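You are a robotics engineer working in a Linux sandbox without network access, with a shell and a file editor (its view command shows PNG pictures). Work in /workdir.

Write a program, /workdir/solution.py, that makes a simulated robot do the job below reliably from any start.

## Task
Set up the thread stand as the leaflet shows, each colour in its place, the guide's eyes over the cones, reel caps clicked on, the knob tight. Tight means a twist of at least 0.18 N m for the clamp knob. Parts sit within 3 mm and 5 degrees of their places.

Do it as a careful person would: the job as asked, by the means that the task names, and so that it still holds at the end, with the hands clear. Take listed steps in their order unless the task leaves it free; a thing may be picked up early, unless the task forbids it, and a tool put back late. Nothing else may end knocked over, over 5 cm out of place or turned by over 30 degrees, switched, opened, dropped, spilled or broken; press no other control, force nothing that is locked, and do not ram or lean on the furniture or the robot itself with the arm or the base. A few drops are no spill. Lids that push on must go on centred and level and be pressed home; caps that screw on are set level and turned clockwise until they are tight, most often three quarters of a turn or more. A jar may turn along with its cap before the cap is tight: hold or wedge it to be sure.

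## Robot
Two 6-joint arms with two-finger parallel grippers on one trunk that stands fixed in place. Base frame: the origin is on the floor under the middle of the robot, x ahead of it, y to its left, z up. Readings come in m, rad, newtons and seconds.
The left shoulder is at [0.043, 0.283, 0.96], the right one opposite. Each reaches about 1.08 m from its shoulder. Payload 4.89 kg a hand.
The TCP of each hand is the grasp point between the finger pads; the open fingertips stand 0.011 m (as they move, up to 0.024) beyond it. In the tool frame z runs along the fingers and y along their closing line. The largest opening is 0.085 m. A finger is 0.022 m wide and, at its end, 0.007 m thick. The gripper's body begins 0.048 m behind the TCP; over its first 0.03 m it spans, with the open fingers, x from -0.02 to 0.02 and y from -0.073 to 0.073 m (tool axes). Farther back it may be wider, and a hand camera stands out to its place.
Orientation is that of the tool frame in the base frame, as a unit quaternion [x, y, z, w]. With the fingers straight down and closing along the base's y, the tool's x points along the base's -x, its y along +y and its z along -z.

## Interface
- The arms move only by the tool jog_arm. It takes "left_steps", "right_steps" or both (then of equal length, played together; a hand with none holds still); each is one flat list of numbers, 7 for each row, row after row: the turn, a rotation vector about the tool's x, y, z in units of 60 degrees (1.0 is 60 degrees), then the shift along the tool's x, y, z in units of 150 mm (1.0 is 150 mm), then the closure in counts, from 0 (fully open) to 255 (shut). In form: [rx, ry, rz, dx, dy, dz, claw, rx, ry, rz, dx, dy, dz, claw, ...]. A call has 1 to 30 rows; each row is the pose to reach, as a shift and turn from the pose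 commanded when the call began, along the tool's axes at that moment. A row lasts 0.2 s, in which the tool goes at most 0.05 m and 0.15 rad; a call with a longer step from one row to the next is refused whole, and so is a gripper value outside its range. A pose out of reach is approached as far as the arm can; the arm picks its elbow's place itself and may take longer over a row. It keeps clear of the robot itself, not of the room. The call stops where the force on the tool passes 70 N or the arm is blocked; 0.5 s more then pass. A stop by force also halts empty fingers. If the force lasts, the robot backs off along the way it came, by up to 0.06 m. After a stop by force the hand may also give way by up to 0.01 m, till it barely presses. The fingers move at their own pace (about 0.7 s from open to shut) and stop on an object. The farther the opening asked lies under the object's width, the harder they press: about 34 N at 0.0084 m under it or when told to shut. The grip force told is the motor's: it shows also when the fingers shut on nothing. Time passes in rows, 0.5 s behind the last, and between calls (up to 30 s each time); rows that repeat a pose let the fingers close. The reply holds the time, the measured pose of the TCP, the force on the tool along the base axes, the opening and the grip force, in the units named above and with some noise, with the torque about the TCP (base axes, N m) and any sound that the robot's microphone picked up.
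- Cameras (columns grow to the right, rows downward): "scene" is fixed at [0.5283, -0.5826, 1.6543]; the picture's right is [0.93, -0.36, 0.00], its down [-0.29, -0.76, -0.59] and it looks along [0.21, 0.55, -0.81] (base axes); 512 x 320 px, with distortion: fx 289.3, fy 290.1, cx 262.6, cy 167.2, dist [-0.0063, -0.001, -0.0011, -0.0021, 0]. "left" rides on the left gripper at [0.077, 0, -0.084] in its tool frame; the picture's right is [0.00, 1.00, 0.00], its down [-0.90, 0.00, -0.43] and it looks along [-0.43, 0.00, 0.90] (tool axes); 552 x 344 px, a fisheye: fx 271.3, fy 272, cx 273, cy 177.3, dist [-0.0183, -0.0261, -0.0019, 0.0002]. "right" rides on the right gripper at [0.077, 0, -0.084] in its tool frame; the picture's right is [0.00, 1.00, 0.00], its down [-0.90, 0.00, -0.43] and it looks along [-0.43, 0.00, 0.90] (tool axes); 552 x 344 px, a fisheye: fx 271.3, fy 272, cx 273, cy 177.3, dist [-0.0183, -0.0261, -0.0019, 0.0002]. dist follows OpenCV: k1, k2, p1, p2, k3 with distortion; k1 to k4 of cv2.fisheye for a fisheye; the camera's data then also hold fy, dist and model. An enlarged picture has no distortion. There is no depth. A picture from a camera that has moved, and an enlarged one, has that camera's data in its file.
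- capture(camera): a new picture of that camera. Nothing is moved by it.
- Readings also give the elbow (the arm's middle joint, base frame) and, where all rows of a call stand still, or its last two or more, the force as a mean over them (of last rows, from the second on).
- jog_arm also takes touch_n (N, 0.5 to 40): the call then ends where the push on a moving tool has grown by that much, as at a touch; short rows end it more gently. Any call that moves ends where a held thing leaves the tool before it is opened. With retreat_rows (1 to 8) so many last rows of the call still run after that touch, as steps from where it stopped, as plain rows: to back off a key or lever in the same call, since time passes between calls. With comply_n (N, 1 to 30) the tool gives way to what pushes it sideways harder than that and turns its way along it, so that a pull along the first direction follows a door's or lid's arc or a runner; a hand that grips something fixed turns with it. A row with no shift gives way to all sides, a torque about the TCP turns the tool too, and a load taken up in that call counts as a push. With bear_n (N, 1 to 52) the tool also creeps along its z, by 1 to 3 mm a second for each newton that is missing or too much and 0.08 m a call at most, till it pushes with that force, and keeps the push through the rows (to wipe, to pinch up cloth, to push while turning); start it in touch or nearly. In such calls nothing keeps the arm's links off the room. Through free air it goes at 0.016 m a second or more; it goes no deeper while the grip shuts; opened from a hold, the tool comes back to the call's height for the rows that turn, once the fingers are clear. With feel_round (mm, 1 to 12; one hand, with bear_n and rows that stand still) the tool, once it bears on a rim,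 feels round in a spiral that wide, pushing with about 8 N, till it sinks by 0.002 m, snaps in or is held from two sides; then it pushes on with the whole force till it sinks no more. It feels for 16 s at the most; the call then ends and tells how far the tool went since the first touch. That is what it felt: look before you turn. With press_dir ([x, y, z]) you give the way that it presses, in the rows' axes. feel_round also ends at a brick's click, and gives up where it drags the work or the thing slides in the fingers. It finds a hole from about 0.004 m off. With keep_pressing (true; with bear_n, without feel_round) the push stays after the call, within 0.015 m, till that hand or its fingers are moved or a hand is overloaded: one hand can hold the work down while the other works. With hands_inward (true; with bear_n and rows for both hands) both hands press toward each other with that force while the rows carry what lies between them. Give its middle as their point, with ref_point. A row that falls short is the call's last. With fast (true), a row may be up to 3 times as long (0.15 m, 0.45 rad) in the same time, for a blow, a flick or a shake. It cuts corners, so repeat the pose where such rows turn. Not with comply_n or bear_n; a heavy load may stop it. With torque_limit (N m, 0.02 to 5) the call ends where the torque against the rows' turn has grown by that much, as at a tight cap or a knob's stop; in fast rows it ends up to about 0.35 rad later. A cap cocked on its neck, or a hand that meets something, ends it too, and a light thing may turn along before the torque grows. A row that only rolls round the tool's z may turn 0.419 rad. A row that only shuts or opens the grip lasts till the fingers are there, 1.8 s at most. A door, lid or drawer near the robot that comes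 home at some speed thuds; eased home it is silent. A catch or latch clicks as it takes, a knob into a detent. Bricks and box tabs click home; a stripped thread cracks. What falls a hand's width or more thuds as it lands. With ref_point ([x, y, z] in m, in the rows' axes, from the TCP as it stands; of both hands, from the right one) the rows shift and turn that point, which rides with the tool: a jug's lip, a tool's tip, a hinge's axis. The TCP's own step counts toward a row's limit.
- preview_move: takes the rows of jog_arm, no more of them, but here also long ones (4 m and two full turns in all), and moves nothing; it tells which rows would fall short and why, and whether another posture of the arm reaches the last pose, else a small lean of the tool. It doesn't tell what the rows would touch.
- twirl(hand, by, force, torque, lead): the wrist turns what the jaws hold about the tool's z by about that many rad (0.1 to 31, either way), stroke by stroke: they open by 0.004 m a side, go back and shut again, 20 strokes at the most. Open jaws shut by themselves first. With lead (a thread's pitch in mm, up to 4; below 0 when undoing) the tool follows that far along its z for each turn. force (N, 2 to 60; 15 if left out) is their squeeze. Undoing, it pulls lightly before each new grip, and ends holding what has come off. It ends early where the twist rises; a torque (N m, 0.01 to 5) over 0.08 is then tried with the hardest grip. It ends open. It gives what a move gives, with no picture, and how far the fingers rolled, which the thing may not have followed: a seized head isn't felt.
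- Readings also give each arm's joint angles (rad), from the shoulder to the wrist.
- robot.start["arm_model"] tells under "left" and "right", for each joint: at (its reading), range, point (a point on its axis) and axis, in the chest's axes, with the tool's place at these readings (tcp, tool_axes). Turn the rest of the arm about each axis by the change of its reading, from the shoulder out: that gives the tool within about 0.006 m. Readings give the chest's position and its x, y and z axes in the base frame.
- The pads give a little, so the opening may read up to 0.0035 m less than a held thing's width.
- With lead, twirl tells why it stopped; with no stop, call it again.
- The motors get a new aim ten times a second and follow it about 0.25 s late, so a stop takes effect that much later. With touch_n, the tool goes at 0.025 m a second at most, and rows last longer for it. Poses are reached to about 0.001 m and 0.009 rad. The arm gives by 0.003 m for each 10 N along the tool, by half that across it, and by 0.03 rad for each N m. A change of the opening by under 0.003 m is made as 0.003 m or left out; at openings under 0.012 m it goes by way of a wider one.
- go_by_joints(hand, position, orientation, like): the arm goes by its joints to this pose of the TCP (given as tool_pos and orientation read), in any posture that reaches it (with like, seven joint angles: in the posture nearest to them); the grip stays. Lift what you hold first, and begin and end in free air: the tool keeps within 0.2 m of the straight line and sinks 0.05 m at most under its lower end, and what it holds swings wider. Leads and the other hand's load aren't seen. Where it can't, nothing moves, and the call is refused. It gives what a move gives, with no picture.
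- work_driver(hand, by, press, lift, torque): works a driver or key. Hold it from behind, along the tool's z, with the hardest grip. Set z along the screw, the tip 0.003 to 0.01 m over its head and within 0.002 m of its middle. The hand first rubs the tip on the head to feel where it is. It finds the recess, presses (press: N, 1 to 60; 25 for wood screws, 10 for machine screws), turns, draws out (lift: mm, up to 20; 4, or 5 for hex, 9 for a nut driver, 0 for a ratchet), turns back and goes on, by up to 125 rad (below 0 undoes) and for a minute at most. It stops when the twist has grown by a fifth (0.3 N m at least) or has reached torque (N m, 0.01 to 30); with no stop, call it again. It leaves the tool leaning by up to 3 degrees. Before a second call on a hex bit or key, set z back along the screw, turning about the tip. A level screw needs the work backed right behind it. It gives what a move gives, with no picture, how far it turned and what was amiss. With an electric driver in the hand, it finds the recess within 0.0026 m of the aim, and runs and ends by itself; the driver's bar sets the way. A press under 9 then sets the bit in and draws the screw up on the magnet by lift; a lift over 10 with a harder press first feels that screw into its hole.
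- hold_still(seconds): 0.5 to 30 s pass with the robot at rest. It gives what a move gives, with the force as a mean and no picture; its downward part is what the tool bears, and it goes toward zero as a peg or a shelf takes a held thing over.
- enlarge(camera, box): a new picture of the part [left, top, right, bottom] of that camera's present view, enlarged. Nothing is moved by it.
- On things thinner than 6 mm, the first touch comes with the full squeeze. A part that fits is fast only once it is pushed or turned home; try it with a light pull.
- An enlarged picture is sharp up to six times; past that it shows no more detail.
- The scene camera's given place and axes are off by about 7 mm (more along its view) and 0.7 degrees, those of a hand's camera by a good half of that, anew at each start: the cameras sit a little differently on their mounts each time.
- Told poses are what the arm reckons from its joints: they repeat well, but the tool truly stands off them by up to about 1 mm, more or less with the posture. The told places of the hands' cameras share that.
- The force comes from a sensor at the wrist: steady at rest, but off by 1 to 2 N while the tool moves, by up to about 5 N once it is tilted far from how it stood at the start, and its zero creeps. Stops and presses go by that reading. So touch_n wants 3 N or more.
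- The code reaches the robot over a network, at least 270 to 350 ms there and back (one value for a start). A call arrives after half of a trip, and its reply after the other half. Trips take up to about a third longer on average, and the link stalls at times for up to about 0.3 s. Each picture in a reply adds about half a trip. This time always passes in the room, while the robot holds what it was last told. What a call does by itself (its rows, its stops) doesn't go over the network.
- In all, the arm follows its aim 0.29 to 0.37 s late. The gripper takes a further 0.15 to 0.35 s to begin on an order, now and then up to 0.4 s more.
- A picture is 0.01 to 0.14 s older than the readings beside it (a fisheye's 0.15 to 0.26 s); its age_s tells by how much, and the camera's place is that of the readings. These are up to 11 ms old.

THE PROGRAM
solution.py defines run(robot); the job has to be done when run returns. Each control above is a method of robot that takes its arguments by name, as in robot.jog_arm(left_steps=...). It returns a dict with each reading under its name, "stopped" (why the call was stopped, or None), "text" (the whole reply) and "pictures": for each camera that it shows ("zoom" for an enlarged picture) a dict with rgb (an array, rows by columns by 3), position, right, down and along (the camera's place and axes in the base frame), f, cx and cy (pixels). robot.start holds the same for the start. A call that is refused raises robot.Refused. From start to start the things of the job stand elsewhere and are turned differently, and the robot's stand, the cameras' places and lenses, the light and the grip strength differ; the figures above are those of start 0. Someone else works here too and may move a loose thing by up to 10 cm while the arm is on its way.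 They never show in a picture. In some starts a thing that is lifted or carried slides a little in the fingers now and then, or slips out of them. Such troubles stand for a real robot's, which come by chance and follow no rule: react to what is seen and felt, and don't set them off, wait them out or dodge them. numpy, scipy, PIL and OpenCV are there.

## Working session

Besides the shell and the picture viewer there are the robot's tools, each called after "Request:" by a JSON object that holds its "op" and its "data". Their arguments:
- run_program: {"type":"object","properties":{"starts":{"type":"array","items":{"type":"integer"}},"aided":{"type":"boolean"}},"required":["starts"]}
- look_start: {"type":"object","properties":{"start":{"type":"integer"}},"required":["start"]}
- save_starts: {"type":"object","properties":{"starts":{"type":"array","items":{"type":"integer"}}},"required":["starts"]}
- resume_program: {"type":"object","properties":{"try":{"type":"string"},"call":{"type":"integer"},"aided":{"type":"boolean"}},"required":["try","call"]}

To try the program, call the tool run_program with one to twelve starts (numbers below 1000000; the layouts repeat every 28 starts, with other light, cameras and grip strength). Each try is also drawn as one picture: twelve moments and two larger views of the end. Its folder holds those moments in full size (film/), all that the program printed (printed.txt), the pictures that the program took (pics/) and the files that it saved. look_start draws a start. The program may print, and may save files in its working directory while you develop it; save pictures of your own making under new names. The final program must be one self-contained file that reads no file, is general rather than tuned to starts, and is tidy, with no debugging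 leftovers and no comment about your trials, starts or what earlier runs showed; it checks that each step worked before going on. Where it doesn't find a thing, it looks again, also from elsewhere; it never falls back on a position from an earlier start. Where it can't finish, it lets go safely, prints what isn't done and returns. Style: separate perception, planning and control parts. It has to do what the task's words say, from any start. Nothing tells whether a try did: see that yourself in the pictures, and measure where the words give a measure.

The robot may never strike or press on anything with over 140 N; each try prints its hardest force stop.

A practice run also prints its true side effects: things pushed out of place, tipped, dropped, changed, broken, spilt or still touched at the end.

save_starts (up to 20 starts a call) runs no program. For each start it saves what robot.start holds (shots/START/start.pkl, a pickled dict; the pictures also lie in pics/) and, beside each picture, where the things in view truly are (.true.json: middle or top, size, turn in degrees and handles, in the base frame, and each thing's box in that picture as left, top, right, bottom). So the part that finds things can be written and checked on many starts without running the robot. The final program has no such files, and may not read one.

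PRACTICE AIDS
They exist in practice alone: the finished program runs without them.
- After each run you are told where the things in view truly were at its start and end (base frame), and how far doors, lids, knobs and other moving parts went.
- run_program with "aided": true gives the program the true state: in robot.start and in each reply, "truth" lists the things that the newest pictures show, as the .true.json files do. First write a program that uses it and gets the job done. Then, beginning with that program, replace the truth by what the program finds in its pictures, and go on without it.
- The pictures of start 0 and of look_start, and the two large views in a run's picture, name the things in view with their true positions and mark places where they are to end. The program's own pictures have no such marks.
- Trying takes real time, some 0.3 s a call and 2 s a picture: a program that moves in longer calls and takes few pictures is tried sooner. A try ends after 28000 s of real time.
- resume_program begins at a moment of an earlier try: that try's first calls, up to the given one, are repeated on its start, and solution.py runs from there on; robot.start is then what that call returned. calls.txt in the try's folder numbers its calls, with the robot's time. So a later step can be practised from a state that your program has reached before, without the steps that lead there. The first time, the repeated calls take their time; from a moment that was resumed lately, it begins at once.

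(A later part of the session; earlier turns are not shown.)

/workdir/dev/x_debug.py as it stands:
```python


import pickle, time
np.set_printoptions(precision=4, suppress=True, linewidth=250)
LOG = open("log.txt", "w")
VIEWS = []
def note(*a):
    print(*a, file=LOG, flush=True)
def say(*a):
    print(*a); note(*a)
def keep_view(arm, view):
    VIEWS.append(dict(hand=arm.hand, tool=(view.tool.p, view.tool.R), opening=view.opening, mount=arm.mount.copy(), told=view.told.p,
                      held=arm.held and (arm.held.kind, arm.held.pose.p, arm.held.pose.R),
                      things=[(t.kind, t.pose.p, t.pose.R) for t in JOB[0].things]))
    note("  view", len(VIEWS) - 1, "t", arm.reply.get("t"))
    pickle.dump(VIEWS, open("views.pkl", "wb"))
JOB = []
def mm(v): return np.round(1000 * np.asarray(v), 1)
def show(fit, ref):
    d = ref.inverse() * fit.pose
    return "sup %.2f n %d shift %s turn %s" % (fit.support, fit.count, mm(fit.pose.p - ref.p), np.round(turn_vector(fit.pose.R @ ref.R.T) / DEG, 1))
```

```bash
cd /workdir && ls dev tmp runs | head -120 && wc -l dev/*.py && cat dev/build.sh
```

```text
dev:
a_geometry.py
b_perception.py
build.sh
bundle.py
c_planning.py
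d_control.py
e_job.py
off.py
x_debug.py
x_exp1.py
x_exp2.py
x_exp3.py

runs:
002_start1
004_start0
005_start0
006_start0
007_start0
008_start0
009_start0
010_start1
010_start2
010_start3
010_start8
011_start12
011_start13
011_start15
011_start20
011_start22
011_start27
011_start4
011_start6
011_start7
011_start9
012_start0
012_start2
013_start2
013_start4
013_start7
014_start2
014_start4
015_start29
015_start32
015_start37
016_start0
016_start2
016_start7
017_start33
017_start39
017_start57

tmp:
b1.py
b2.py
b3.py
b4.py
c1.py
cal1.pkl
cal12.pkl
cal13.pkl
cal15.pkl
cal2.pkl
cal20.pkl
cal22.pkl
cal27.pkl
cal3.pkl
cal4.pkl
cal6.pkl
cal7.pkl
cal8.pkl
cal9.pkl
crop.py
e0left.npy
e_job_old.py
fallen.pkl
g.png
g1.png
g2.png
g3.png
grid.py
ik.py
leaflets.pkl
lib0.py
m0.png
m1.png
meas1.py
meas2.py
meas3.py
mont.py
mounts.pkl
o1.txt
o2.txt
par.pkl
par0.pkl
plan.py
reach.py
t1.py
t10.py
t11.py
t12.py
t13.py
t14.py
t15.py
t16.py
t2.py
t20.py
t21.py
t22.py
t23.py
t24.py
t25.py
t26.py
t27.py
t28.py
t29.py
t3.py
t30.py
t31.py
   389 dev/a_geometry.py
   565 dev/b_perception.py
    94 dev/bundle.py
   558 dev/c_planning.py
   141 dev/d_control.py
   519 dev/e_job.py
    58 dev/off.py
    21 dev/x_debug.py
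    30 dev/x_exp1.py
    46 dev/x_exp2.py
    51 dev/x_exp3.py
  2472 total
#!/bin/bash
# build.sh [final]: joins the parts into solution.py
cd /workdir/dev
if [ "$1" = final ]; then cat [a-e]_*.py | grep -v '# DEV$' > ../solution.py; else cat [a-e]_*.py x_debug.py $1 > ../solution.py; fi
python -m py_compile ../solution.py && wc -l ../solution.py
```

```bash
cd /workdir && cat dev/a_geometry.py && cat dev/c_planning.py
```

```text
"""Sets up the thread stand as its leaflet shows.

The file has five parts: geometry (shapes of the kit and of the hand), perception (pictures to
poses), planning (grasps and paths), control (arm moves and contacts) and the job itself.
Lengths are in metres, angles in radians.
"""
import itertools
from dataclasses import dataclass, replace

import cv2
import numpy as np
from scipy.spatial.transform import Rotation

DEG = np.pi / 180
UP = np.array([0.0, 0.0, 1.0])
HANDS = ("left", "right")
SIDE = {"left": 1, "right": -1}


class Setback(Exception):
    """A step did not work out; it may be tried again."""


class Failure(Exception):
    """The job cannot be finished."""


# ======================================================================================
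# Geometry
# ======================================================================================

def turn(vector):
    return Rotation.from_rotvec(vector).as_matrix()


def turn_vector(matrix):
    return Rotation.from_matrix(matrix).as_rotvec()


def yaw_turn(angle):
    c, s = np.cos(angle), np.sin(angle)
    return np.array([[c, -s, 0.0], [s, c, 0.0], [0.0, 0.0, 1.0]])


def wrap(angle, period=2 * np.pi):
    return (angle + period / 2) % period - period / 2


def unit(vectors):
    return vectors / np.maximum(np.linalg.norm(vectors, axis=-1, keepdims=True), 1e-12)


class Pose:
    """A place and an orientation; the columns of R are the frame's axes."""

    def __init__(self, p=(0, 0, 0), R=None):
        self.p = np.array(p, float)
        self.R = np.eye(3) if R is None else np.array(R, float)

    def __mul__(self, other):
        return Pose(self.p + self.R @ other.p, self.R @ other.R)

    def inverse(self):
        return Pose(-self.R.T @ self.p, self.R.T)

    def apply(self, points):
        return np.asarray(points) @ self.R.T + self.p

    def local(self, points):
        return (np.asarray(points) - self.p) @ self.R

    def shifted(self, shift):
        return Pose(self.p + shift, self.R)

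    def raised(self, height):
        return Pose(self.p + height * UP, self.R)

    def nudged(self, change, frame):
        """Shifted by change[:3] along the frame's axes and turned by change[3:] about them."""
        return frame * Pose(change[:3], turn(change[3:])) * frame.inverse() * self

    @property
    def yaw(self):
        return np.arctan2(self.R[1, 0], self.R[0, 0])

    @property
    def tilt(self):
        return np.arccos(np.clip(self.R[2, 2], -1, 1))


def tool_axes(azimuth, lean):
    """Fingers down, closing across `azimuth` and leaning toward it; the camera is on the other side."""
    return yaw_turn(azimuth) @ turn([0, -lean, 0]) @ np.diag([-1.0, 1.0, -1.0])


def azimuth_of(tool):
    return np.arctan2(-tool.R[0, 1], tool.R[1, 1])


def line(start, end, spacing=0.003):
    """Sample points along a straight edge, with its direction at each."""
    start, end = np.array(start, float), np.array(end, float)
    count = int(np.clip(np.linalg.norm(end - start) / spacing, 3, 24))
    share = (np.arange(count) + 1.0) / (count + 1)
    return start + share[:, None] * (end - start), np.tile(unit(end - start), (count, 1))


def circle(centre, radius):
    """Sample points round a level circle, with its direction at each."""
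    count = int(np.clip(radius / 0.0004, 12, 40))
    angle = (np.arange(count) + 0.5) * 2 * np.pi / count
    c, s = np.cos(angle), np.sin(angle)
    return centre + radius * np.c_[c, s, 0 * c], np.c_[-s, c, 0 * c]


def box_distance(excess):
    """Signed distance from the excesses over a box's half sizes (last axis)."""
    return np.linalg.norm(np.maximum(excess, 0), axis=-1) + np.minimum(excess.max(axis=-1), 0)


class Round:
    """A frustum along z. `seen` names the edges that show: (f)oot, (w)alls, (t)op, the rims' (o)utline.

    `bores` are the radii and heights of the mouths of its holes.
    """

    def __init__(self, radii, heights, seen="", at=(0, 0), bores=()):
        self.radii = np.broadcast_to(np.array(radii, float), 2)
        self.heights = np.array(heights, float)
        self.seen, self.at, self.bores = seen, np.array(at, float), bores

    def distance(self, points):
        z = points[..., 2]
        radial = np.hypot(points[..., 0] - self.at[0], points[..., 1] - self.at[1])
        radial = radial - np.interp(z, self.heights, self.radii)
        axial = np.maximum(self.heights[0] - z, z - self.heights[1])
        outside = np.hypot(np.maximum(radial, 0), np.maximum(axial, 0))
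        return outside + np.minimum(np.maximum(radial, axial), 0)

    def edges(self, eye, toppled=False):
        foot, top = (np.append(self.at, z) for z in self.heights)
        slope = np.diff(self.radii)[0] / np.diff(self.heights)[0]
        seen = "ow" if toppled else self.seen
        for key, centre, radius, up in zip("ft", (foot, top), self.radii, (-1, 1)):
            points, directions = circle(centre, radius)
            if key in seen:
                yield points, directions
            elif "o" in seen:
                wall_shows = ((eye - points) * (unit(points - centre) - slope * UP)).sum(axis=1) > 0
                outline = wall_shows != (up * (eye[2] - centre[2]) > 0)
                yield points[outline], directions[outline]
        for radius, height in self.bores:
            yield circle(np.append(self.at, height), radius)
        sight = eye - foot
        cosine = (self.radii[0] + slope * sight[2]) / max(np.hypot(*sight[:2]), 1e-9)
        if "w" in seen and abs(cosine) < 0.98:
            for side in (1, -1):
                angle = np.arctan2(sight[1], sight[0]) + side * np.arccos(cosine)
                outward = np.array([np.cos(angle), np.sin(angle), 0])
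                yield line(foot + self.radii[0] * outward, top + self.radii[1] * outward)

    def skin(self):
        count = int(np.diff(self.heights)[0] / 0.012) + 2
        rings = [circle(np.append(self.at, z), r)[0][::2] for z, r in
                 zip(np.linspace(*self.heights, count), np.linspace(*self.radii, count))]
        return np.vstack(rings)


class Dome(Round):
    """A spheroid with its middle and its top at these heights; its outline shows."""

    def __init__(self, radius, heights):
        super().__init__((radius, 0.45 * radius), heights)
        self.centre = np.array([0, 0, heights[0]])
        self.axes = np.array([radius, radius, heights[1] - heights[0]])

    def distance(self, points):
        return (np.linalg.norm((points - self.centre) / self.axes, axis=-1) - 1) * self.axes[2]

    def edges(self, eye, toppled=False):
        sight = (eye - self.centre) / self.axes
        level = unit(np.cross(UP, sight) + [1e-9, 0, 0])
        upward = np.cross(unit(sight), level)
        angle = np.arange(40)[:, None] * 9 * DEG
        rim = np.sqrt(1 - 1 / (sight @ sight)) * (np.cos(angle) * level + np.sin(angle) * upward)
        points = self.axes * (sight / (sight @ sight) + rim)
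        shown = points[:, 2] > -0.003
        yield self.centre + points[shown], unit(self.axes * (np.cos(angle) * upward - np.sin(angle) * level))[shown]


class Brick:
    """A box, given by its spans. `seen` names the edges that show: (f)oot, (w)alls, (t)op."""

    def __init__(self, x, y, z, seen="", hole=None):
        spans = np.sort(np.array([x, y, z], float), axis=1)
        self.centre, self.half = spans.mean(axis=1), np.diff(spans, axis=1)[:, 0] / 2
        self.seen, self.hole = seen, hole

    def distance(self, points):
        return box_distance(np.abs(points - self.centre) - self.half)

    def corners(self, margin=0.0):
        return self.centre + (self.half + margin) * np.array(list(itertools.product((-1, 1), repeat=3)))

    def edges(self, eye, toppled=False):
        ring = np.array([[1, 1], [-1, 1], [-1, -1], [1, -1]])

        def loop(half, level):
            return self.centre + np.c_[ring * half, np.full(4, level * self.half[2])]

        foot, top = loop(self.half[:2], -1), loop(self.half[:2], 1)
        loops = [rim for rim, key in ((foot, "f"), (top, "t")) if key in self.seen]
        if self.hole:
            loops.append(loop(np.array(self.hole) / 2, 1))
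        for rim in loops:
            for i in range(4):
                yield line(rim[i - 1], rim[i], 0.002)
        if "w" in self.seen:
            for i in range(4):
                yield line(foot[i], top[i])

    def skin(self):
        counts = np.minimum(np.ceil(2 * self.half / 0.007).astype(int) + 1, 22)
        grid = np.array(list(itertools.product(*(np.linspace(-1, 1, n) for n in counts))))
        on_side = np.abs(grid[:, :2]).max(axis=1) > 0.999
        return self.centre + self.half * grid[on_side | (grid[:, 2] > 0.999)]


class Slab(Brick):
    """A plate with round corners and eased edges; only its outline shows."""

    def __init__(self, half_x, half_y, height, corner, ease):
        super().__init__((-half_x, half_x), (-half_y, half_y), (0, height))
        self.corner, self.ease = corner, ease
        inner = self.half[:2] - corner
        rim, outward = [], []
        for axis, sign in itertools.product((0, 1), (1, -1)):
            normal = sign * np.eye(2)[axis]
            for along in np.linspace(-1, 1, int(np.clip(inner[1 - axis] / 0.004, 3, 28))):
                rim.append(normal * self.half[:2] + along * (inner * np.eye(2)[1 - axis]))
                outward.append(normal)
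        if corner > 0.008:
            for angle in np.arange(11.25, 360, 22.5) * DEG:
                normal = np.array([np.cos(angle), np.sin(angle)])
                rim.append(np.sign(normal) * inner + corner * normal)
                outward.append(normal)
        self.rim, self.outward = np.array(rim), np.array(outward)

    def distance(self, points):
        excess = np.abs(points - self.centre) - self.half
        flat = box_distance(excess[..., :2] + self.corner) - self.corner
        return box_distance(np.stack([flat, excess[..., 2]], axis=-1) + self.ease) - self.ease

    def edges(self, eye, toppled=False):
        top = 2 * self.half[2]
        facing = ((eye[:2] - self.rim) * self.outward).sum(axis=1)
        normal = unit(np.c_[np.full(len(facing), eye[2] - top), -facing])
        level = np.where(facing < 0, top - self.ease, self.ease) + self.ease * normal[:, 1]
        flat = self.rim + self.outward * (self.ease * (normal[:, 0] - 1))[:, None]
        yield np.c_[flat, level], np.c_[-self.outward[:, 1], self.outward[:, 0], 0 * level]


def both(half):
    return (-half, half)


# The kit. Each part's frame lies in the middle of its foot, z up. The base's y points to its socket.
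CONE_COLOURS, REEL_COLOURS = ("red", "yellow", "blue"), ("green", "purple")
PLATE_TOP = 0.014
CONE_PINS = [(x, 0.008) for x in (-0.09, 0.0, 0.09)]
REEL_PINS = [(x, -0.052) for x in (-0.1, -0.045)]
CONE_PIN_TOP, REEL_PIN_TOP = 0.084, 0.079
SOCKET, SOCKET_TOP = (0.0, 0.058), 0.0416
RING, RING_TOP = (0.085, -0.05), 0.021
MAST_SHOULDER, TENON_TOP, MAST_LENGTH = 0.180, 0.1922, 0.205
HOLDER_FLANGE, REEL_TOP, GUIDE_TOP = 0.004, 0.055, 0.014
MAST_IN_BLOCK, BLOCK_TOP = 0.006, 0.032
LEAFLET_SIZE, LEAFLET_LEAN = (0.42, 0.3), 30 * DEG

CONE = [Round(0.0275, (0, 0.004)), Round(0.024, (0.004, 0.0107)), Round((0.0287, 0.0213), (0.0107, 0.092), "fw"),
        Round((0.0213, 0.018), (0.092, 0.095)), Round(0.0121, (0.095, 0.1107), "fwt")]
REEL = [Round(0.01494, (0, 0.0045), "o", bores=[(0.0029, 0.0014)]), Round(0.0139, (0.0055, 0.0505), "fw"),
        Round(0.01496, (0.0505, 0.0547), "o", bores=[(0.0029, 0.0536)])]
SHAPES = {
    "base": [Slab(0.14, 0.078, PLATE_TOP + 0.001, 0.0207, 0.0038),
             Brick(both(0.014), SOCKET[1] + np.array(both(0.011)), (PLATE_TOP, SOCKET_TOP),
                   hole=(0.0162, 0.0102)),
             Round(0.0245, (PLATE_TOP, RING_TOP - 0.0005), at=RING, bores=[(0.0205, 0.02)])]
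            + [Round(0.0027, (PLATE_TOP, CONE_PIN_TOP - 0.002), "t", at) for at in CONE_PINS]
            + [Round(0.0021, (PLATE_TOP, REEL_PIN_TOP - 0.001), "t", at) for at in REEL_PINS],
    "block": [Slab(0.04, 0.035, BLOCK_TOP, 0.004, 0.002)],
    "mast": [Brick(both(0.008), both(0.005), (0, MAST_SHOULDER - 0.001), "fwt"),
             Brick(both(0.0057), both(0.0035), (MAST_SHOULDER, TENON_TOP), "wt"),
             Round(0.003, (TENON_TOP, MAST_LENGTH - 0.001), "w")],
    "holder": [Round(0.0279, (0, 0.0038), "o", bores=[(0.0032, 0.001)]), Round((0.0179, 0.0115), (0.0038, 0.036)),
               Round(0.011, (0.036, 0.0485), "w"), Round(0.0101, (0.0485, 0.0497), "t", bores=[(0.0033, 0.0485)])],
    **{f"{colour} cone": CONE for colour in CONE_COLOURS},
    **{f"{colour} reel": REEL for colour in REEL_COLOURS},
    "cap": [Round(0.0138, (0.0002, 0.0028), "o", bores=[(0.0022, 0.0002)]), Round((0.0125, 0.0073), (0.0028, 0.0042)),
            Round(0.0073, (0.0042, 0.0149), "t")],
    "cushion": [Round(0.0203, (-0.0005, 0.02), "f"), Round(0.0186, (0.02, 0.0209), "t"), Dome(0.019, (0.0236, 0.037))],
    "guide": [Slab(0.1049, 0.00905, GUIDE_TOP + 0.0004, 0.003, 0.003),
              Brick(both(0.007), both(0.005), (0.013, GUIDE_TOP - 0.0002), hole=(0.0112, 0.0072))]
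             + [Brick(x + np.array(both(0.001)), (-0.044, -0.009), (0.006, 0.008)) for x, _ in CONE_PINS]
             + [Round(0.006, (0.0061, 0.0071), "t", (x, -0.05)) for x, _ in CONE_PINS],
    "knob": [Round(0.0084, (0, 0.0135), "fw", bores=[(0.003, 0)]), Round(0.014, (0.0135, 0.0236), "fwt")],
    "leaflet": [Brick(both(LEAFLET_SIZE[0] / 2), (0, LEAFLET_SIZE[1]), (-0.003, 0), "t")],
}
# The tilts (degrees) at which a part that has fallen over comes to rest.
RESTING_TILTS = {"mast": (90,), "holder": (111, 180), "cushion": (90,), "cap": (117, 180), "knob": (67, 90, 180),
                 **{f"{colour} cone": (96,) for colour in CONE_COLOURS},
                 **{f"{colour} reel": (90,) for colour in REEL_COLOURS}}
SKINS = {kind: np.vstack([solid.skin() for solid in solids]) for kind, solids in SHAPES.items()}
BOUNDS = {kind: Brick(*zip(skin.min(axis=0) - 0.001, skin.max(axis=0) + 0.001))
          for kind, skin in SKINS.items()}


@dataclass(eq=False)
class Thing:
    kind: str
    pose: Pose

    def distance(self, points, within=0.05):
        """Signed distance of points to the thing; exact only up to `within`."""
        local = self.pose.local(points)
        distance = BOUNDS[self.kind].distance(local)
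        near = distance < within
        if near.any():
            distance[near] = np.min([s.distance(local[near]) for s in SHAPES[self.kind]], axis=0)
        return distance

    def edges(self, eye):
        """Points and directions, in the thing's frame, of the edges that may show from `eye`."""
        eye = self.pose.local(eye)
        points, directions = zip(*(e for solid in SHAPES[self.kind] for e in solid.edges(eye, self.toppled)))
        return np.vstack(points), np.vstack(directions)

    def skin(self):
        return self.pose.apply(SKINS[self.kind])

    @property
    def toppled(self):
        return self.kind != "leaflet" and self.pose.tilt > 20 * DEG

    @property
    def middle(self):
< truncated lines 347-666 >
...w in np.arange(4 if part.kind == "guide" else 1) * np.pi / 2:
            yield Place(part.kind, None, Pose([*GRID[cell], TABLE_HEIGHT], yaw_turn(yaw)))
        cost[np.linalg.norm(GRID - GRID[cell], axis=-1) < 0.09] = np.inf


# How a toppled part is held, and the tilt (degrees) from which it settles upright when it is let go.
RIGHTING = {"mast": (Grip(0.016, 0, 0.125), 0), "holder": (Grip(0.0225, 0, 0.046), 36),
            "cushion": (Grip(0.040, 0, 0.012), 20), "cap": (Grip(0.028, 0, 0.0015), 40),
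            "knob": (Grip(0.028, 0, 0.018), 4),
            **{f"{colour} cone": (Grip(0.050, 0, 0.06), 6) for colour in CONE_COLOURS},
            **{f"{colour} reel": (Grip(0.028, 0, 0.0275), 6) for colour in REEL_COLOURS}}


def lean_cost(tool):
    return ((np.pi - tool.tilt) / (35 * DEG)) ** 2


def toppled_grips(part, awkward):
    """Grips for a toppled part, each with the angle by which the hand is canted about the part's length."""
    grip = RIGHTING[part.kind][0]
    grips, cants = [grip, grip.narrowed()][:1 + awkward], np.array([0, -20, 20][:1 + 2 * awkward]) * DEG
    if part.kind != "mast":
        return list(itertools.product(grips, cants))
    width = 0.010 if abs(part.pose.R[2, 0]) > 0.7 else 0.016
    return [(replace(grip, width=width, crossing=grip.crossing + shift, cost=grip.cost + abs(shift) / 0.03), 0.0)
            for grip in grips for shift in (0, 0.035, -0.035, -0.07)[:2 + 2 * awkward]]


def toppled_grasps(part, points, awkward):
    """Ways to take a toppled part, cheapest first: plans that lack their end, and the heading of the part's top."""
    axis, floor = part.pose.R[:, 2], part.skin()[:, 2].min() + 0.0012
    headings = AZIMUTHS[::3] if axis[2] < -0.95 else [np.arctan2(axis[1], axis[0])]
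    grasps = []
    for (grip, cant), hand in itertools.product(toppled_grips(part, awkward), HANDS):
        body, point, tip = Body(hand, grip.to_take), part.pose.apply(grip.point), fingertip(grip.width)
        for heading, side, lean in itertools.product(headings, (0, np.pi), LEANS):
            axes = turn(cant * yaw_turn(heading)[:, 0]) @ tool_axes(heading + side, lean)
            depth = max(body.depth(Pose(R=axes)), Body(hand, grip.width).depth(Pose(R=axes)))
            deepest = tip - (point[2] - depth - floor) / axes[2, 2]
            for beyond in {min(deepest, 0.003), min(deepest, 0.009)} if deepest > -0.004 else ():
                tool = Pose(point + (beyond - tip) * axes[:, 2], axes)
                take = station(body, part, part.pose.inverse() * tool, LIFT, points)
                if take:
                    cost = grip.cost + take.cost + lean_cost(tool) + (0.009 - beyond) / 0.008 + abs(cant) / (7 * DEG)
                    grasps.append((Plan(cost, part, None, hand, grip, take.tool, take.tool, 0.0), heading))
    return sorted(grasps, key=lambda pair: pair[0].cost)


def plan_turning(grasps, goals, points):
    """The cheapest way to leave a toppled part at one of the goals: (spot, heading, tilt, cost)."""
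    best = None
    for grasp, heading in grasps:
        part, body = grasp.part, Body(grasp.hand, grasp.grip.to_leave)
        headed = yaw_turn(-heading) @ part.pose.R
        upright = turn([0, -np.arctan2(headed[0, 2], headed[2, 2]), 0]) @ headed
        for tilt in {goal[2] for goal in goals}:
            lying = resting(part.kind, turn([0, tilt, 0]) @ upright, BOUNDS[part.kind].centre, np.zeros(2), 0.0)
            tool = lying * grasp.take
            drop = max(body.depth(tool) - tool.p[2] + 0.001, 0)
            own_cost = grasp.cost + lean_cost(tool) + (drop / 0.004) ** 2
            for spot, yaw, _, extra in (goal for goal in goals if goal[2] == tilt):
                cost = own_cost + extra
                if drop > 0.01 or tool.R[2, 2] > -0.5 or (best and cost >= best.cost):
                    continue
                seat = Pose(spot, yaw_turn(yaw)) * lying.raised(drop)
                put = station(body, Thing(part.kind, seat), grasp.take, LIFT, points)
                if put:
                    best = cheapest([best, replace(grasp, cost=cost + put.cost, place=Place(part.kind, None, seat))])
    return best


def plan_righting(grasps, place, spots, things):
    """The cheapest way to stand a toppled part up in one grip: the mast in its socket, others on a spot."""
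    points = skin_and_shade(things)
    if place.kind != "mast":
        tilts = np.linspace(0, RIGHTING[place.kind][1], 3) * DEG
        return plan_turning(grasps, [(spot, yaw, tilt, 0.7 * (tilt / tilts[-1]) ** 2)
                                     for spot in spots for yaw in AZIMUTHS[::2] for tilt in tilts], points)
    plans = []
    for grasp, _ in grasps:
        steep = grasp.take.R[2, 2] < -0.55 and foot_sight(grasp.take) < 7 * DEG
        put = steep and plan_put(grasp.hand, grasp.grip, grasp.take, place, 0.0, things, points)
        if put:
            plans.append(replace(grasp, cost=grasp.cost + put.cost + lean_cost(put.tool), place=place, put=put.tool))
    return cheapest(plans)


def plan_recovery(part, place, things, top, awkward=False):
    """The next move for a toppled part: standing it up, or else laying it where that can be done."""
    others = [thing for thing in things if thing is not part]
    points, tilt = skin_and_shade(others), RESTING_TILTS[part.kind][0] * DEG
    spots = [spot.seat.p for spot in free_spots(part, things, top)]
    grasps = toppled_grasps(part, points, awkward)
    best = plan_righting(grasps, place, spots, others)
    if best and best.cost < 10:
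        return best
    for spot, yaw in itertools.product(spots[:3], AZIMUTHS[::4]):
        first = plan_turning(grasps, [(spot, yaw, tilt, 0.0), (spot, yaw, max(tilt, 100 * DEG), 1.0)], points)
        if first and not (best and 0.5 * first.cost + 6 >= best.cost):
            laid = Thing(part.kind, first.place.seat)
            onward = plan_righting(toppled_grasps(laid, points, False), place, [spot], others)
            best = cheapest([best, onward and replace(first, cost=0.5 * first.cost + onward.cost + 2)])
    return best if best or awkward else plan_recovery(part, place, things, top, awkward=True)


def plan_fitting(parts, place, things, top):
    """The cheapest way to bring one of the upright parts to its place: at once, or else to a better spot first."""
    drops = (0, 0.02) if place.kind.endswith(("reel", "holder")) else (0,)

    def direct(part, others):
        return cheapest(plan_transfer(part, place, others, drop) for drop in drops)

    best = cheapest(direct(part, things) for part in parts)
    if place.kind == "mast" or (best and best.cost < 5):
        return best
    for part in parts:
        for spot in free_spots(part, things, top):
            onward = direct(Thing(part.kind, spot.seat), [thing for thing in things if thing is not part])
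            first = onward and plan_transfer(part, spot, things)
            if first:
                best = cheapest([best, replace(first, cost=0.5 * first.cost + onward.cost + 2)])
    return best


def plan_clearing(parts, loose, things, top):
    """A way to put aside the loose part that stands nearest to one of the parts, and so may be in the way."""
    gaps = [(min(other.distance(part.skin()).min() for part in parts), other) for other in loose
            if other not in parts and other.kind in GRIPS and other.kind != "mast" and not other.toppled]
    for gap, other in sorted(gaps, key=lambda pair: pair[0]):
        plan = gap < 0.06 and cheapest(plan_transfer(other, spot, things) for spot in free_spots(other, things, top))
        if plan:
            return plan
    return None


def plan_step(place, loose, things, top):
    """The next move toward getting one of the loose parts to the place."""
    parts = [part for part in loose if part.kind == place.kind]
    for part in parts:
        recovery = part.toppled and plan_recovery(part, place, things, top)
        if recovery:
            return recovery
    return parts and (plan_fitting([part for part in parts if not part.toppled], place, things, top)
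                      or plan_clearing(parts, loose, things, top))


def replan_put(plan, held, place, things, top):
    """A new way to set down a part that is in the fingers already: at its place, or else on the table."""
    tool_in_part, points = held.pose.inverse(), skin_and_shade(things)
    goals = [(place, 0.0), (place, plan.drop)] if place and place.kind == held.kind else []
    if held.kind != "mast" or not goals:
        goals += [(spot, 0.0) for spot in free_spots(plan.part, things, top)]
    for goal, drop in goals:
        put = plan_put(plan.hand, plan.grip, tool_in_part, goal, drop, things, points)
        if put:
            return replace(plan, place=goal, put=put.tool, drop=drop)
    raise Setback(f"there is no way to set the {held.kind} down")


@dataclass
class Strokes:
    """How the knob is screwed down: from this tool pose (in the knob's frame), clockwise by `sweep`."""
    cost: float
    hand: str
    tool: Pose
    sweep: float


def plan_strokes(knob, things):
    """The hand and the lean with which the knob can be turned far in each stroke."""
    points = skin_of(thing for thing in things if thing.kind not in ("knob", "mast"))
    knob, grip, options = Thing("knob", Pose(knob.pose.p)), KNOB_GRIP, []
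    for hand, lean in itertools.product(HANDS, np.arange(0, 46, 5) * DEG):
        body = Body(hand, grip.to_take)
        stations = [station(body, knob, grip.tool(azimuth, lean), LIFT, points) for azimuth in AZIMUTHS]
        for first, steps in itertools.product(range(len(stations)), range(4, 16)):
            swept = [stations[first - i] for i in range(steps + 1)]
            if all(swept):
                sweep = steps * AZIMUTHS[1]
                cost = max(s.cost for s in swept) + (lean / (35 * DEG)) ** 2 + np.pi / sweep
                options.append(Strokes(cost, hand, swept[0].tool, sweep))
    return cheapest(options)


def glide(start, goal, pace=0.045, spin=None):
    """Poses along a straight way, a row apart. The tool turns about the vertical by `spin` in all."""
    if spin is None:
        spin = wrap(azimuth_of(goal) - azimuth_of(start))
    rest = turn_vector(yaw_turn(-spin) @ goal.R @ start.R.T)
    angle = np.hypot(spin, np.linalg.norm(rest)) if abs(rest[2]) < 0.02 else abs(spin) + np.linalg.norm(rest)
    count = int(np.ceil(max(np.linalg.norm(goal.p - start.p) / pace, angle / 0.135, 1e-6)))
    return [Pose(start.p + share * (goal.p - start.p), yaw_turn(share * spin) @ turn(share * rest) @ start.R)
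            for share in np.arange(1, count + 1) / count]


def within_reach(hand, tool, spare=0.008):
    """The pose, drawn back toward the shoulder as far as the arm needs."""
    inward = unit(np.array([ARM_AXIS[0], SIDE[hand] * ARM_AXIS[1], tool.p[2]]) - tool.p)
    for _ in range(6):
        missing = spare - Posture(hand, tool).spare
        if missing <= 0:
            break
        tool = tool.shifted((missing + 0.001) * inward)
    return tool


def route_margin(body, start, poses, points):
    """By how much a way keeps the gap that it should: a small one straight over its ends, else a wide one."""
    ends = [(end, min(0.5 * body.room(end, points), 0.004)) for end in (start, poses[-1])]
    margin, last, roll = np.inf, start, Posture(body.hand, start).roll
    for pose in poses:
        for tool in glide(last, pose, 0.016):
            posture = Posture(body.hand, tool)
            if posture.spare < 0.002 or abs(posture.roll) > ROLL_LIMIT + 0.07 or abs(posture.roll - roll) > 1:
                return -np.inf
            wanted = min([0.022] + [gap + 0.5 * np.linalg.norm((tool.p - end.p)[:2])
                                    + 0.1 * np.linalg.norm(tool.R - end.R) for end, gap in ends])
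            margin, roll = min(margin, body.room(tool, points, posture) - wanted), posture.roll
        last = pose
    return margin


def plan_route(body, start, goal, things, headroom):
    """A way up, across and down again; across, nothing hangs lower than `headroom` over the table."""
    points = skin_of(things)
    lowest = TABLE_HEIGHT + headroom + max(body.depth(start), body.depth(goal))
    short = wrap(azimuth_of(goal) - azimuth_of(start))
    best = (-0.012, None)
    for extra in (0, 0.03, 0.06, 0.1, 0.14, 0.19):
        over_start, over_goal = (end.raised(max(lowest + extra - end.p[2], 0)) for end in (start, goal))
        for spin in (short, short - np.copysign(2 * np.pi, short)):
            legs = (glide(start, over_start, 0.03) + [over_start] + glide(over_start, over_goal, 0.042, spin)
                    + [over_goal] + glide(over_goal, goal, 0.03))
            poses = [within_reach(body.hand, pose) for pose in legs]
            margin = route_margin(body, start, poses, points)
            if margin >= 0:
                return poses
            if margin > best[0]:
                best = (margin, poses)
    if best[1] is None:
        raise Setback("there is no free way for the hand")
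    return best[1]


def viewpoint(target, distance, azimuth, lean):
    """The tool pose from which the camera has `target` in the middle of what the hand leaves free."""
    axes = tool_axes(azimuth, lean)
    sight = np.array([-np.sin(16 * DEG), 0, np.cos(16 * DEG)])
    return Pose(target - axes @ (CAMERA_PLACE + distance * sight), axes)


def vantage_points(hand, target, things):
    """Two tool poses, well apart, from which the camera has a close and free view of `target`."""
    body, points, options = Body(hand, WIDEST), skin_and_shade(things), []
    for distance, lean, azimuth in itertools.product((0.25, 0.31, 0.39), np.array([10, -5, 25]) * DEG, AZIMUTHS[::2]):
        tool = viewpoint(target, distance, azimuth, lean)
        posture, sight = Posture(hand, tool), unit(tool.apply(CAMERA_PLACE) - target)
        if posture.holds(0.02) and body.room(tool, points, posture) > 0.03:
            ray = target + np.arange(0.02, distance, 0.006)[:, None] * sight
            gap = min(thing.distance(ray).min() for thing in things)
            cost = distance / 0.08 + abs(lean - 10 * DEG) + 0.2 * abs(posture.roll) + max(0.02 - gap, 0) / 0.005
            options.append((cost, sight, tool))
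    chosen = []
    for _, sight, tool in sorted(options, key=lambda option: option[0]):
        if all(sight @ other < np.cos(27 * DEG) for other, _ in chosen):
            chosen.append((sight, tool))
    return [tool for _, tool in chosen[:2]]


def descent(top, bottom, marks):
    """Heights, a row apart, that pass the marks slowly."""
    heights = [top]
    while heights[-1] > bottom:
        near = min(abs(heights[-1] - mark) for mark in marks) < 0.008
        heights.append(max(heights[-1] - (0.0016 if near else 0.005), bottom))
    return heights[1:]


def search_pattern(pitch=0.0016):
    """Level shifts: none, then two rings."""
    return [np.zeros(3)] + [ring * pitch * yaw_turn(angle)[:, 0] for ring in (1, 2)
                            for angle in np.arange(6 * ring) * np.pi / (3 * ring)]
```

```bash
cd /workdir && sed -n 345,389p dev/a_geometry.py && sed -n 1,285p dev/c_planning.py
```

```text
    @property
    def middle(self):
        return self.pose.apply(BOUNDS[self.kind].centre)


def resting(kind, axes, point, over, floor):
    """The pose of a part that is turned so and lies on the floor, with that point of it over a place."""
    return Pose([*(over[:2] - (axes @ point)[:2]), floor - (SKINS[kind] @ axes[2]).min()], axes)


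# The hand, in the tool frame.
WIDEST = 0.085
PAD_HALF_WIDTH = 0.011
CAMERA_PLACE = np.array([0.077, 0.0, -0.084])


def fingertip(opening):
    """How far the fingertips stand beyond the TCP."""
    return np.interp(opening, [0, 0.028, 0.043, 0.057, 0.07, 0.085],
                     [0.0245, 0.0243, 0.0228, 0.0203, 0.0168, 0.011])


def finger_bricks(opening):
    tip, gap = fingertip(opening), opening / 2
    knuckle = np.interp(opening, [0, 0.03, WIDEST], [0.063, 0.068, 0.076])
    bricks = []
    for side in (1, -1):
        for half_x, y, z in ((PAD_HALF_WIDTH, (gap, gap + 0.007), (tip - 0.007, tip)),
                             (PAD_HALF_WIDTH, (gap, gap + 0.014), (tip - 0.039, tip - 0.007)),
                             (0.016, (gap + 0.001, gap + 0.032), (tip - 0.058, tip - 0.039)),
                             (0.019, (0.02, (gap + 0.032 + knuckle) / 2 + 0.003), (-0.06, tip - 0.058)),
                             (0.019, (0.03, knuckle), (-0.095, -0.048))):
            bricks.append(Brick(both(half_x), side * np.array(y), z))
    return bricks


# Edges of an open fingertip that stand out against the background; the other finger mirrors them.
FINGER_EDGES = [((-0.0107, 0.0427, -0.022), (-0.0107, 0.0427, 0.003)),
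                ((-0.005, 0.0427, 0.0117), (0.006, 0.0427, 0.0117)),
                ((0.0104, 0.0435, 0.0095), (0.0104, 0.0485, 0.0095))]
PALM = Brick(both(0.02), both(0.044), (-0.105, -0.048))
HAND_BODY = [PALM,
             Brick((-0.056, -0.02), both(0.019), (-0.124, -0.084)),
             Brick((0.063, 0.102), both(0.016), (-0.118, -0.078)),
             Brick((0.03, 0.07), both(0.007), (-0.128, -0.1))]


# ======================================================================================
# Planning
# ======================================================================================

ARM_AXIS, SHOULDER_HEIGHT = np.array([0.06, 0.42]), 0.96
UPPER_ARM, FOREARM, WRIST_ASIDE, WRIST_LINK, TOOL_LENGTH = 0.425, 0.392, 0.134, 0.1, 0.242
ROLL_LIMIT = 2.95
WIDE_SPARE, NARROW_SPARE = 0.016, 0.008  # how much wider than a part the fingers open
LIFT, HOVER = 0.04, 0.016  # how far a part is lifted at first, and how far over its host it is looked at


class Posture:
    """The arm's shape for a tool pose: the reach that it has to spare, its wrist's roll, its links."""

    def __init__(self, hand, tool):
        side, along = SIDE[hand], tool.R[:, 2]
        shoulder = np.array([ARM_AXIS[0], side * ARM_AXIS[1], SHOULDER_HEIGHT])
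        wrist = tool.p - TOOL_LENGTH * along
        x, y, _ = wrist - shoulder
        self.heading = np.arctan2(y, x) + side * np.arcsin(WRIST_ASIDE / max(np.hypot(x, y), 0.2))
        outward, aside = yaw_turn(self.heading).T[:2]
        link = unit(np.cross(along, aside))
        joint = wrist - WRIST_LINK * link
        out, high = (joint - shoulder) @ outward, joint[2] - shoulder[2]
        span = np.hypot(out, high)
        self.spare = min(UPPER_ARM + FOREARM - span, span - 0.22)
        self.roll = np.arctan2(tool.R[:, 0] @ np.cross(along, link), -tool.R[:, 0] @ link)
        cosine = (span ** 2 + UPPER_ARM ** 2 - FOREARM ** 2) / (2 * span * UPPER_ARM)
        rise = np.arctan2(high, out) + np.arccos(np.clip(cosine, -1, 1))
        elbow = shoulder + UPPER_ARM * (np.cos(rise) * outward + np.sin(rise) * UP)
        forearm_end = joint + side * WRIST_ASIDE * aside
        self.links = [(tool.p - 0.14 * along, wrist - 0.015 * along, 0.042), (wrist, joint - 0.015 * link, 0.047),
                      (joint, forearm_end + side * 0.01 * aside, 0.055), (forearm_end, elbow, 0.052)]

    def holds(self, spare):
        return self.spare >= spare and abs(self.roll) <= ROLL_LIMIT


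class Body:
    """The hand at one opening, with what it holds (a thing whose pose is in the tool frame)."""

    def __init__(self, hand, opening, held=None):
        bricks = finger_bricks(opening) + HAND_BODY
        self.hand, self.held = hand, held
        self.centres = np.array([brick.centre for brick in bricks])
        self.halves = np.array([brick.half for brick in bricks])
        self.corners = np.vstack([brick.corners() for brick in bricks])

    def room(self, tool, points, posture=None):
        """The gap between the hand, the arm and the load on one side and points on the other."""
        local = tool.local(points)
        gaps = [0.05]
        near = local[(np.abs(local - [0.02, 0, -0.05]) < 0.125).all(axis=1)]
        if len(near):
            gaps.append(box_distance(np.abs(near[:, None] - self.centres) - self.halves).min())
        for start, end, radius in (posture or Posture(self.hand, tool)).links:
            low = min(start[2], end[2]) - radius
            gaps.append(low - TABLE_HEIGHT)
            high = points[points[:, 2] > low - 0.05]
            if len(high):
                share = np.clip((high - start) @ (end - start) / ((end - start) ** 2).sum(), 0, 1)
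                gaps.append(np.linalg.norm(high - start - share[:, None] * (end - start), axis=1).min() - radius)
        if self.held and len(points):
            gaps.append(self.held.distance(local).min())
        return min(gaps)

    def depth(self, tool):
        """How far the lowest point of the hand or its load hangs under the TCP."""
        points = np.vstack([self.corners, self.held.skin()]) if self.held else self.corners
        return -(points @ tool.R[2]).min()


def skin_of(things):
    return np.vstack([np.zeros((0, 3))] + [thing.skin() for thing in things])


def skin_and_shade(things):
    """The skin, and the space under what hangs high: the hand cannot come straight down there."""
    points = skin_of(things)
    high = skin_of(thing for thing in things if thing.pose.p[2] > TABLE_HEIGHT + 0.15)[::3]
    return np.vstack([points] + [high - depth * UP for depth in np.arange(0.025, 0.19, 0.025)])


@dataclass(frozen=True)
class Grip:
    """Where a part is held. The tool's axis crosses the part's at `crossing`; the tips stay over `floor`."""
    width: float
    floor: float
    crossing: float
    azimuths: tuple = None
    offset: float = 0.0
    cost: float = 0.0
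    spare: float = WIDE_SPARE

    @property
    def point(self):
        return np.array([self.offset, 0, self.crossing])

    @property
    def to_take(self):
        return self.width + self.spare

    @property
    def to_leave(self):
        return self.width + NARROW_SPARE

    def narrowed(self):
        """The same grip for a crowded place."""
        return replace(self, spare=NARROW_SPARE, cost=self.cost + 5)

    def tool(self, azimuth, lean):
        """The tool's pose in the part's frame."""
        axes = tool_axes(azimuth, lean)
        beyond = (self.crossing - self.floor - PAD_HALF_WIDTH * abs(np.sin(lean))) / np.cos(lean)
        return Pose(self.point + (beyond - fingertip(self.width)) * axes[:, 2], axes)


ACROSS_Y, ACROSS_X = (0, np.pi), (np.pi / 2, -np.pi / 2)
GRIPS = {
    "mast": [Grip(0.010, 0.148, 0.168, ACROSS_Y), Grip(0.016, 0.148, 0.168, ACROSS_X, cost=0.3)],
    "holder": [Grip(0.022, 0.0365, 0.047)],
    **{f"{colour} cone": [Grip(0.024, 0.098, 0.109)] for colour in CONE_COLOURS},
    **{f"{colour} reel": [Grip(0.030, 0.035, 0.048)] for colour in REEL_COLOURS},
    "cap": [Grip(0.015, 0.0037, 0.014)],
    "cushion": [Grip(0.040, 0.010, 0.021)],
    "guide": [Grip(0.018, 0.002, 0.013, ACROSS_Y, offset, cost=(offset / 0.03) ** 2)
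              for offset in (0.018, -0.018, 0.04, -0.04, 0.065, -0.065)],
    "knob": [Grip(0.028, 0.010, 0.021)],
}
KNOB_GRIP = Grip(0.028, 0.012, 0.023)  # while it is screwed down, from its seat
PERIODS = {"mast": np.pi, "guide": 2 * np.pi}  # the turn after which a part that is not round is the same again
# How far under its host's top a part has to get to be on it; a cap is pressed on from the top.
BITES = {"cushion": 0.0035, "knob": 0.002, "cap": -0.004}
AZIMUTHS = np.arange(0, 360, 10) * DEG
LEANS = sorted(np.arange(-55, 56, 5) * DEG, key=abs)


@dataclass
class Station:
    """A way to stand at a part: the tool's pose in the part's frame and what it costs."""
    cost: float
    tool: Pose


def station(body, part, tool_in_part, rise, points, to_beat=np.inf):
    """Judges one tool pose at a part, from which the hand must be able to go up by `rise`."""
    tool = part.pose * tool_in_part
    low, high = Posture(body.hand, tool), Posture(body.hand, tool.raised(rise))
    spare = min(low.spare, high.spare)
    if not (low.holds(0.012) and high.holds(0.012)):
        return None
    cost = (max(0.04 - spare, 0) / 0.02) ** 2 + 0.1 * (low.roll / np.pi) ** 2 + 4 * max(abs(low.roll) - 2.7, 0)
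    if cost >= to_beat:
        return None
    lowest = tool.p[2] - body.depth(tool)
    room = body.room(tool, points[points[:, 2] > lowest - 0.001], low)
    if room < 0.002 or body.room(tool, part.skin(), low) < 0.0003 or lowest < TABLE_HEIGHT:
        return None
    cost += (max(0.018 - room, 0) / 0.007) ** 2
    return Station(cost, tool_in_part) if cost < to_beat else None


def best_station(body, part, tools, rise, points):
    best = None
    for tool in tools:
        best = station(body, part, tool, rise, points, best.cost if best else np.inf) or best
    return best


def foot_sight(tool_in_part):
    """The angle, from the fingers' way toward the camera's side, at which the camera sees the part's foot."""
    x, _, z = tool_in_part.inverse().p - CAMERA_PLACE
    return np.arctan2(x, z)


@dataclass(eq=False)
class Place:
    """Where a part goes: its foot's pose on a host (None: the table), and how far over that it meets the host."""
    kind: str
    host: str
    seat: Pose
    rise: float = 0.0

    def pose(self, things):
        hosts = [thing for thing in things if thing.kind == self.host]
        return hosts[0].pose * self.seat if hosts else self.seat


def assembly_places(cones, reels):
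    """The leaflet's steps in their order."""
    def on_base(kind, at, seat, entry):
        return Place(kind, "base", Pose([*at, seat]), entry - seat)

    return ([on_base("mast", SOCKET, PLATE_TOP, SOCKET_TOP)]
            + [on_base("holder", pin, PLATE_TOP, CONE_PIN_TOP) for pin in CONE_PINS]
            + [on_base(f"{colour} cone", pin, PLATE_TOP + HOLDER_FLANGE, CONE_PIN_TOP)
               for colour, pin in zip(cones, CONE_PINS)]
            + [on_base(f"{colour} reel", pin, PLATE_TOP, REEL_PIN_TOP) for colour, pin in zip(reels, REEL_PINS)]
            + [on_base("cap", pin, PLATE_TOP + REEL_TOP, REEL_PIN_TOP) for pin in REEL_PINS]
            + [on_base("cushion", RING, PLATE_TOP, RING_TOP),
               Place("guide", "mast", Pose(MAST_SHOULDER * UP), MAST_LENGTH - MAST_SHOULDER),
               Place("knob", "guide", Pose(GUIDE_TOP * UP), MAST_LENGTH - MAST_SHOULDER - GUIDE_TOP)])


@dataclass
class Plan:
    """How a part is taken and set down; it is let go `drop` over its place and slides down the rest."""
    cost: float
    part: Thing
    place: Place
    hand: str
    grip: Grip
    take: Pose
    put: Pose
    drop: float

    @property
    def turning(self):
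        """Whether a toppled part is only turned over on the table."""
        return self.part.toppled and not self.place.host


def cheapest(plans):
    return min(filter(None, plans), key=lambda plan: plan.cost, default=None)


def ways_round(kind, tool_in_part):
    """The tool poses, in the part's frame, that hold it alike."""
    yaws = np.arange(0, 6, PERIODS[kind]) if kind in PERIODS else AZIMUTHS
    return [Pose(R=yaw_turn(yaw)) * tool_in_part for yaw in yaws]


def plan_put(hand, grip, tool_in_part, place, drop, things, points):
    """The best way round in which to set down a part that is held so."""
    goal = Thing(place.kind, place.pose(things).raised(drop))
    return best_station(Body(hand, grip.to_leave), goal, ways_round(place.kind, tool_in_part),
                        place.rise - drop + HOVER, points)


def plan_transfer(part, place, things, drop=0.0):
    """The cheapest way to bring a part to a place in one grip."""
    points = skin_and_shade([thing for thing in things if thing is not part])
    best = None
    for crowded, lean, grip, hand in itertools.product((False, True), LEANS, GRIPS[part.kind], HANDS):
        grip = grip.narrowed() if crowded else grip
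        cost = grip.cost + (lean / (28 * DEG)) ** 2 + drop / 0.0075
        if (best and cost >= best.cost) or foot_sight(grip.tool(0, lean)) > 7 * DEG:
            continue
        for azimuth in grip.azimuths or (0,):
            tool = grip.tool(azimuth, lean)
            put = plan_put(hand, grip, tool, place, drop, things, points)
            take = put and best_station(Body(hand, grip.to_take), part,
                                        [tool] if grip.azimuths else ways_round(part.kind, tool), LIFT, points)
            if take:
                best = cheapest([best, Plan(cost + take.cost + put.cost, part, place, hand, grip,
                                            take.tool, put.tool, drop)])
    return best


def free_spots(part, things, top, count=4):
    """Places on the table, near the part and within reach of both arms, with room for the hand round them."""
    free = cv2.erode(top, np.ones((21, 21) if part.toppled else (3, 3)))
    points = skin_of(thing for thing in things if thing is not part)
    cells = np.clip(np.round((points[:, :2] - GRID[0, 0]) / CELL).astype(int), 0, np.array(top.shape) - 1)
    free[cells[:, 0], cells[:, 1]] = 0
    radius = BOUNDS[part.kind].half[:2 + part.toppled].max()
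    room = CELL * cv2.distanceTransform(np.uint8(free), cv2.DIST_L2, 5) - radius
    reach = np.hypot(GRID[..., 0] - ARM_AXIS[0], np.abs(GRID[..., 1]) + ARM_AXIS[1])
    cost = (20 * np.maximum(0.06 - room, 0) + 10 * np.maximum(reach - 0.82, 0)
            + np.linalg.norm(GRID - part.pose.p[:2], axis=-1) + np.where(room < 0.02, np.inf, 0))
    for _ in range(count):
        cell = np.unravel_index(cost.argmin(), cost.shape)
        if not np.isfinite(cost[cell]):
            return
        for yaw in np.arange(4 if part.kind == "guide" else 1) * np.pi / 2:
            yield Place(part.kind, None, Pose([*GRID[cell], TABLE_HEIGHT], yaw_turn(yaw)))
        cost[np.linalg.norm(GRID - GRID[cell], axis=-1) < 0.09] = np.inf


# How a toppled part is held, and the tilt (degrees) from which it settles upright when it is let go.
RIGHTING = {"mast": (Grip(0.016, 0, 0.125), 0), "holder": (Grip(0.0225, 0, 0.046), 36),
            "cushion": (Grip(0.040, 0, 0.012), 20), "cap": (Grip(0.028, 0, 0.0015), 40),
            "knob": (Grip(0.028, 0, 0.018), 4),
```

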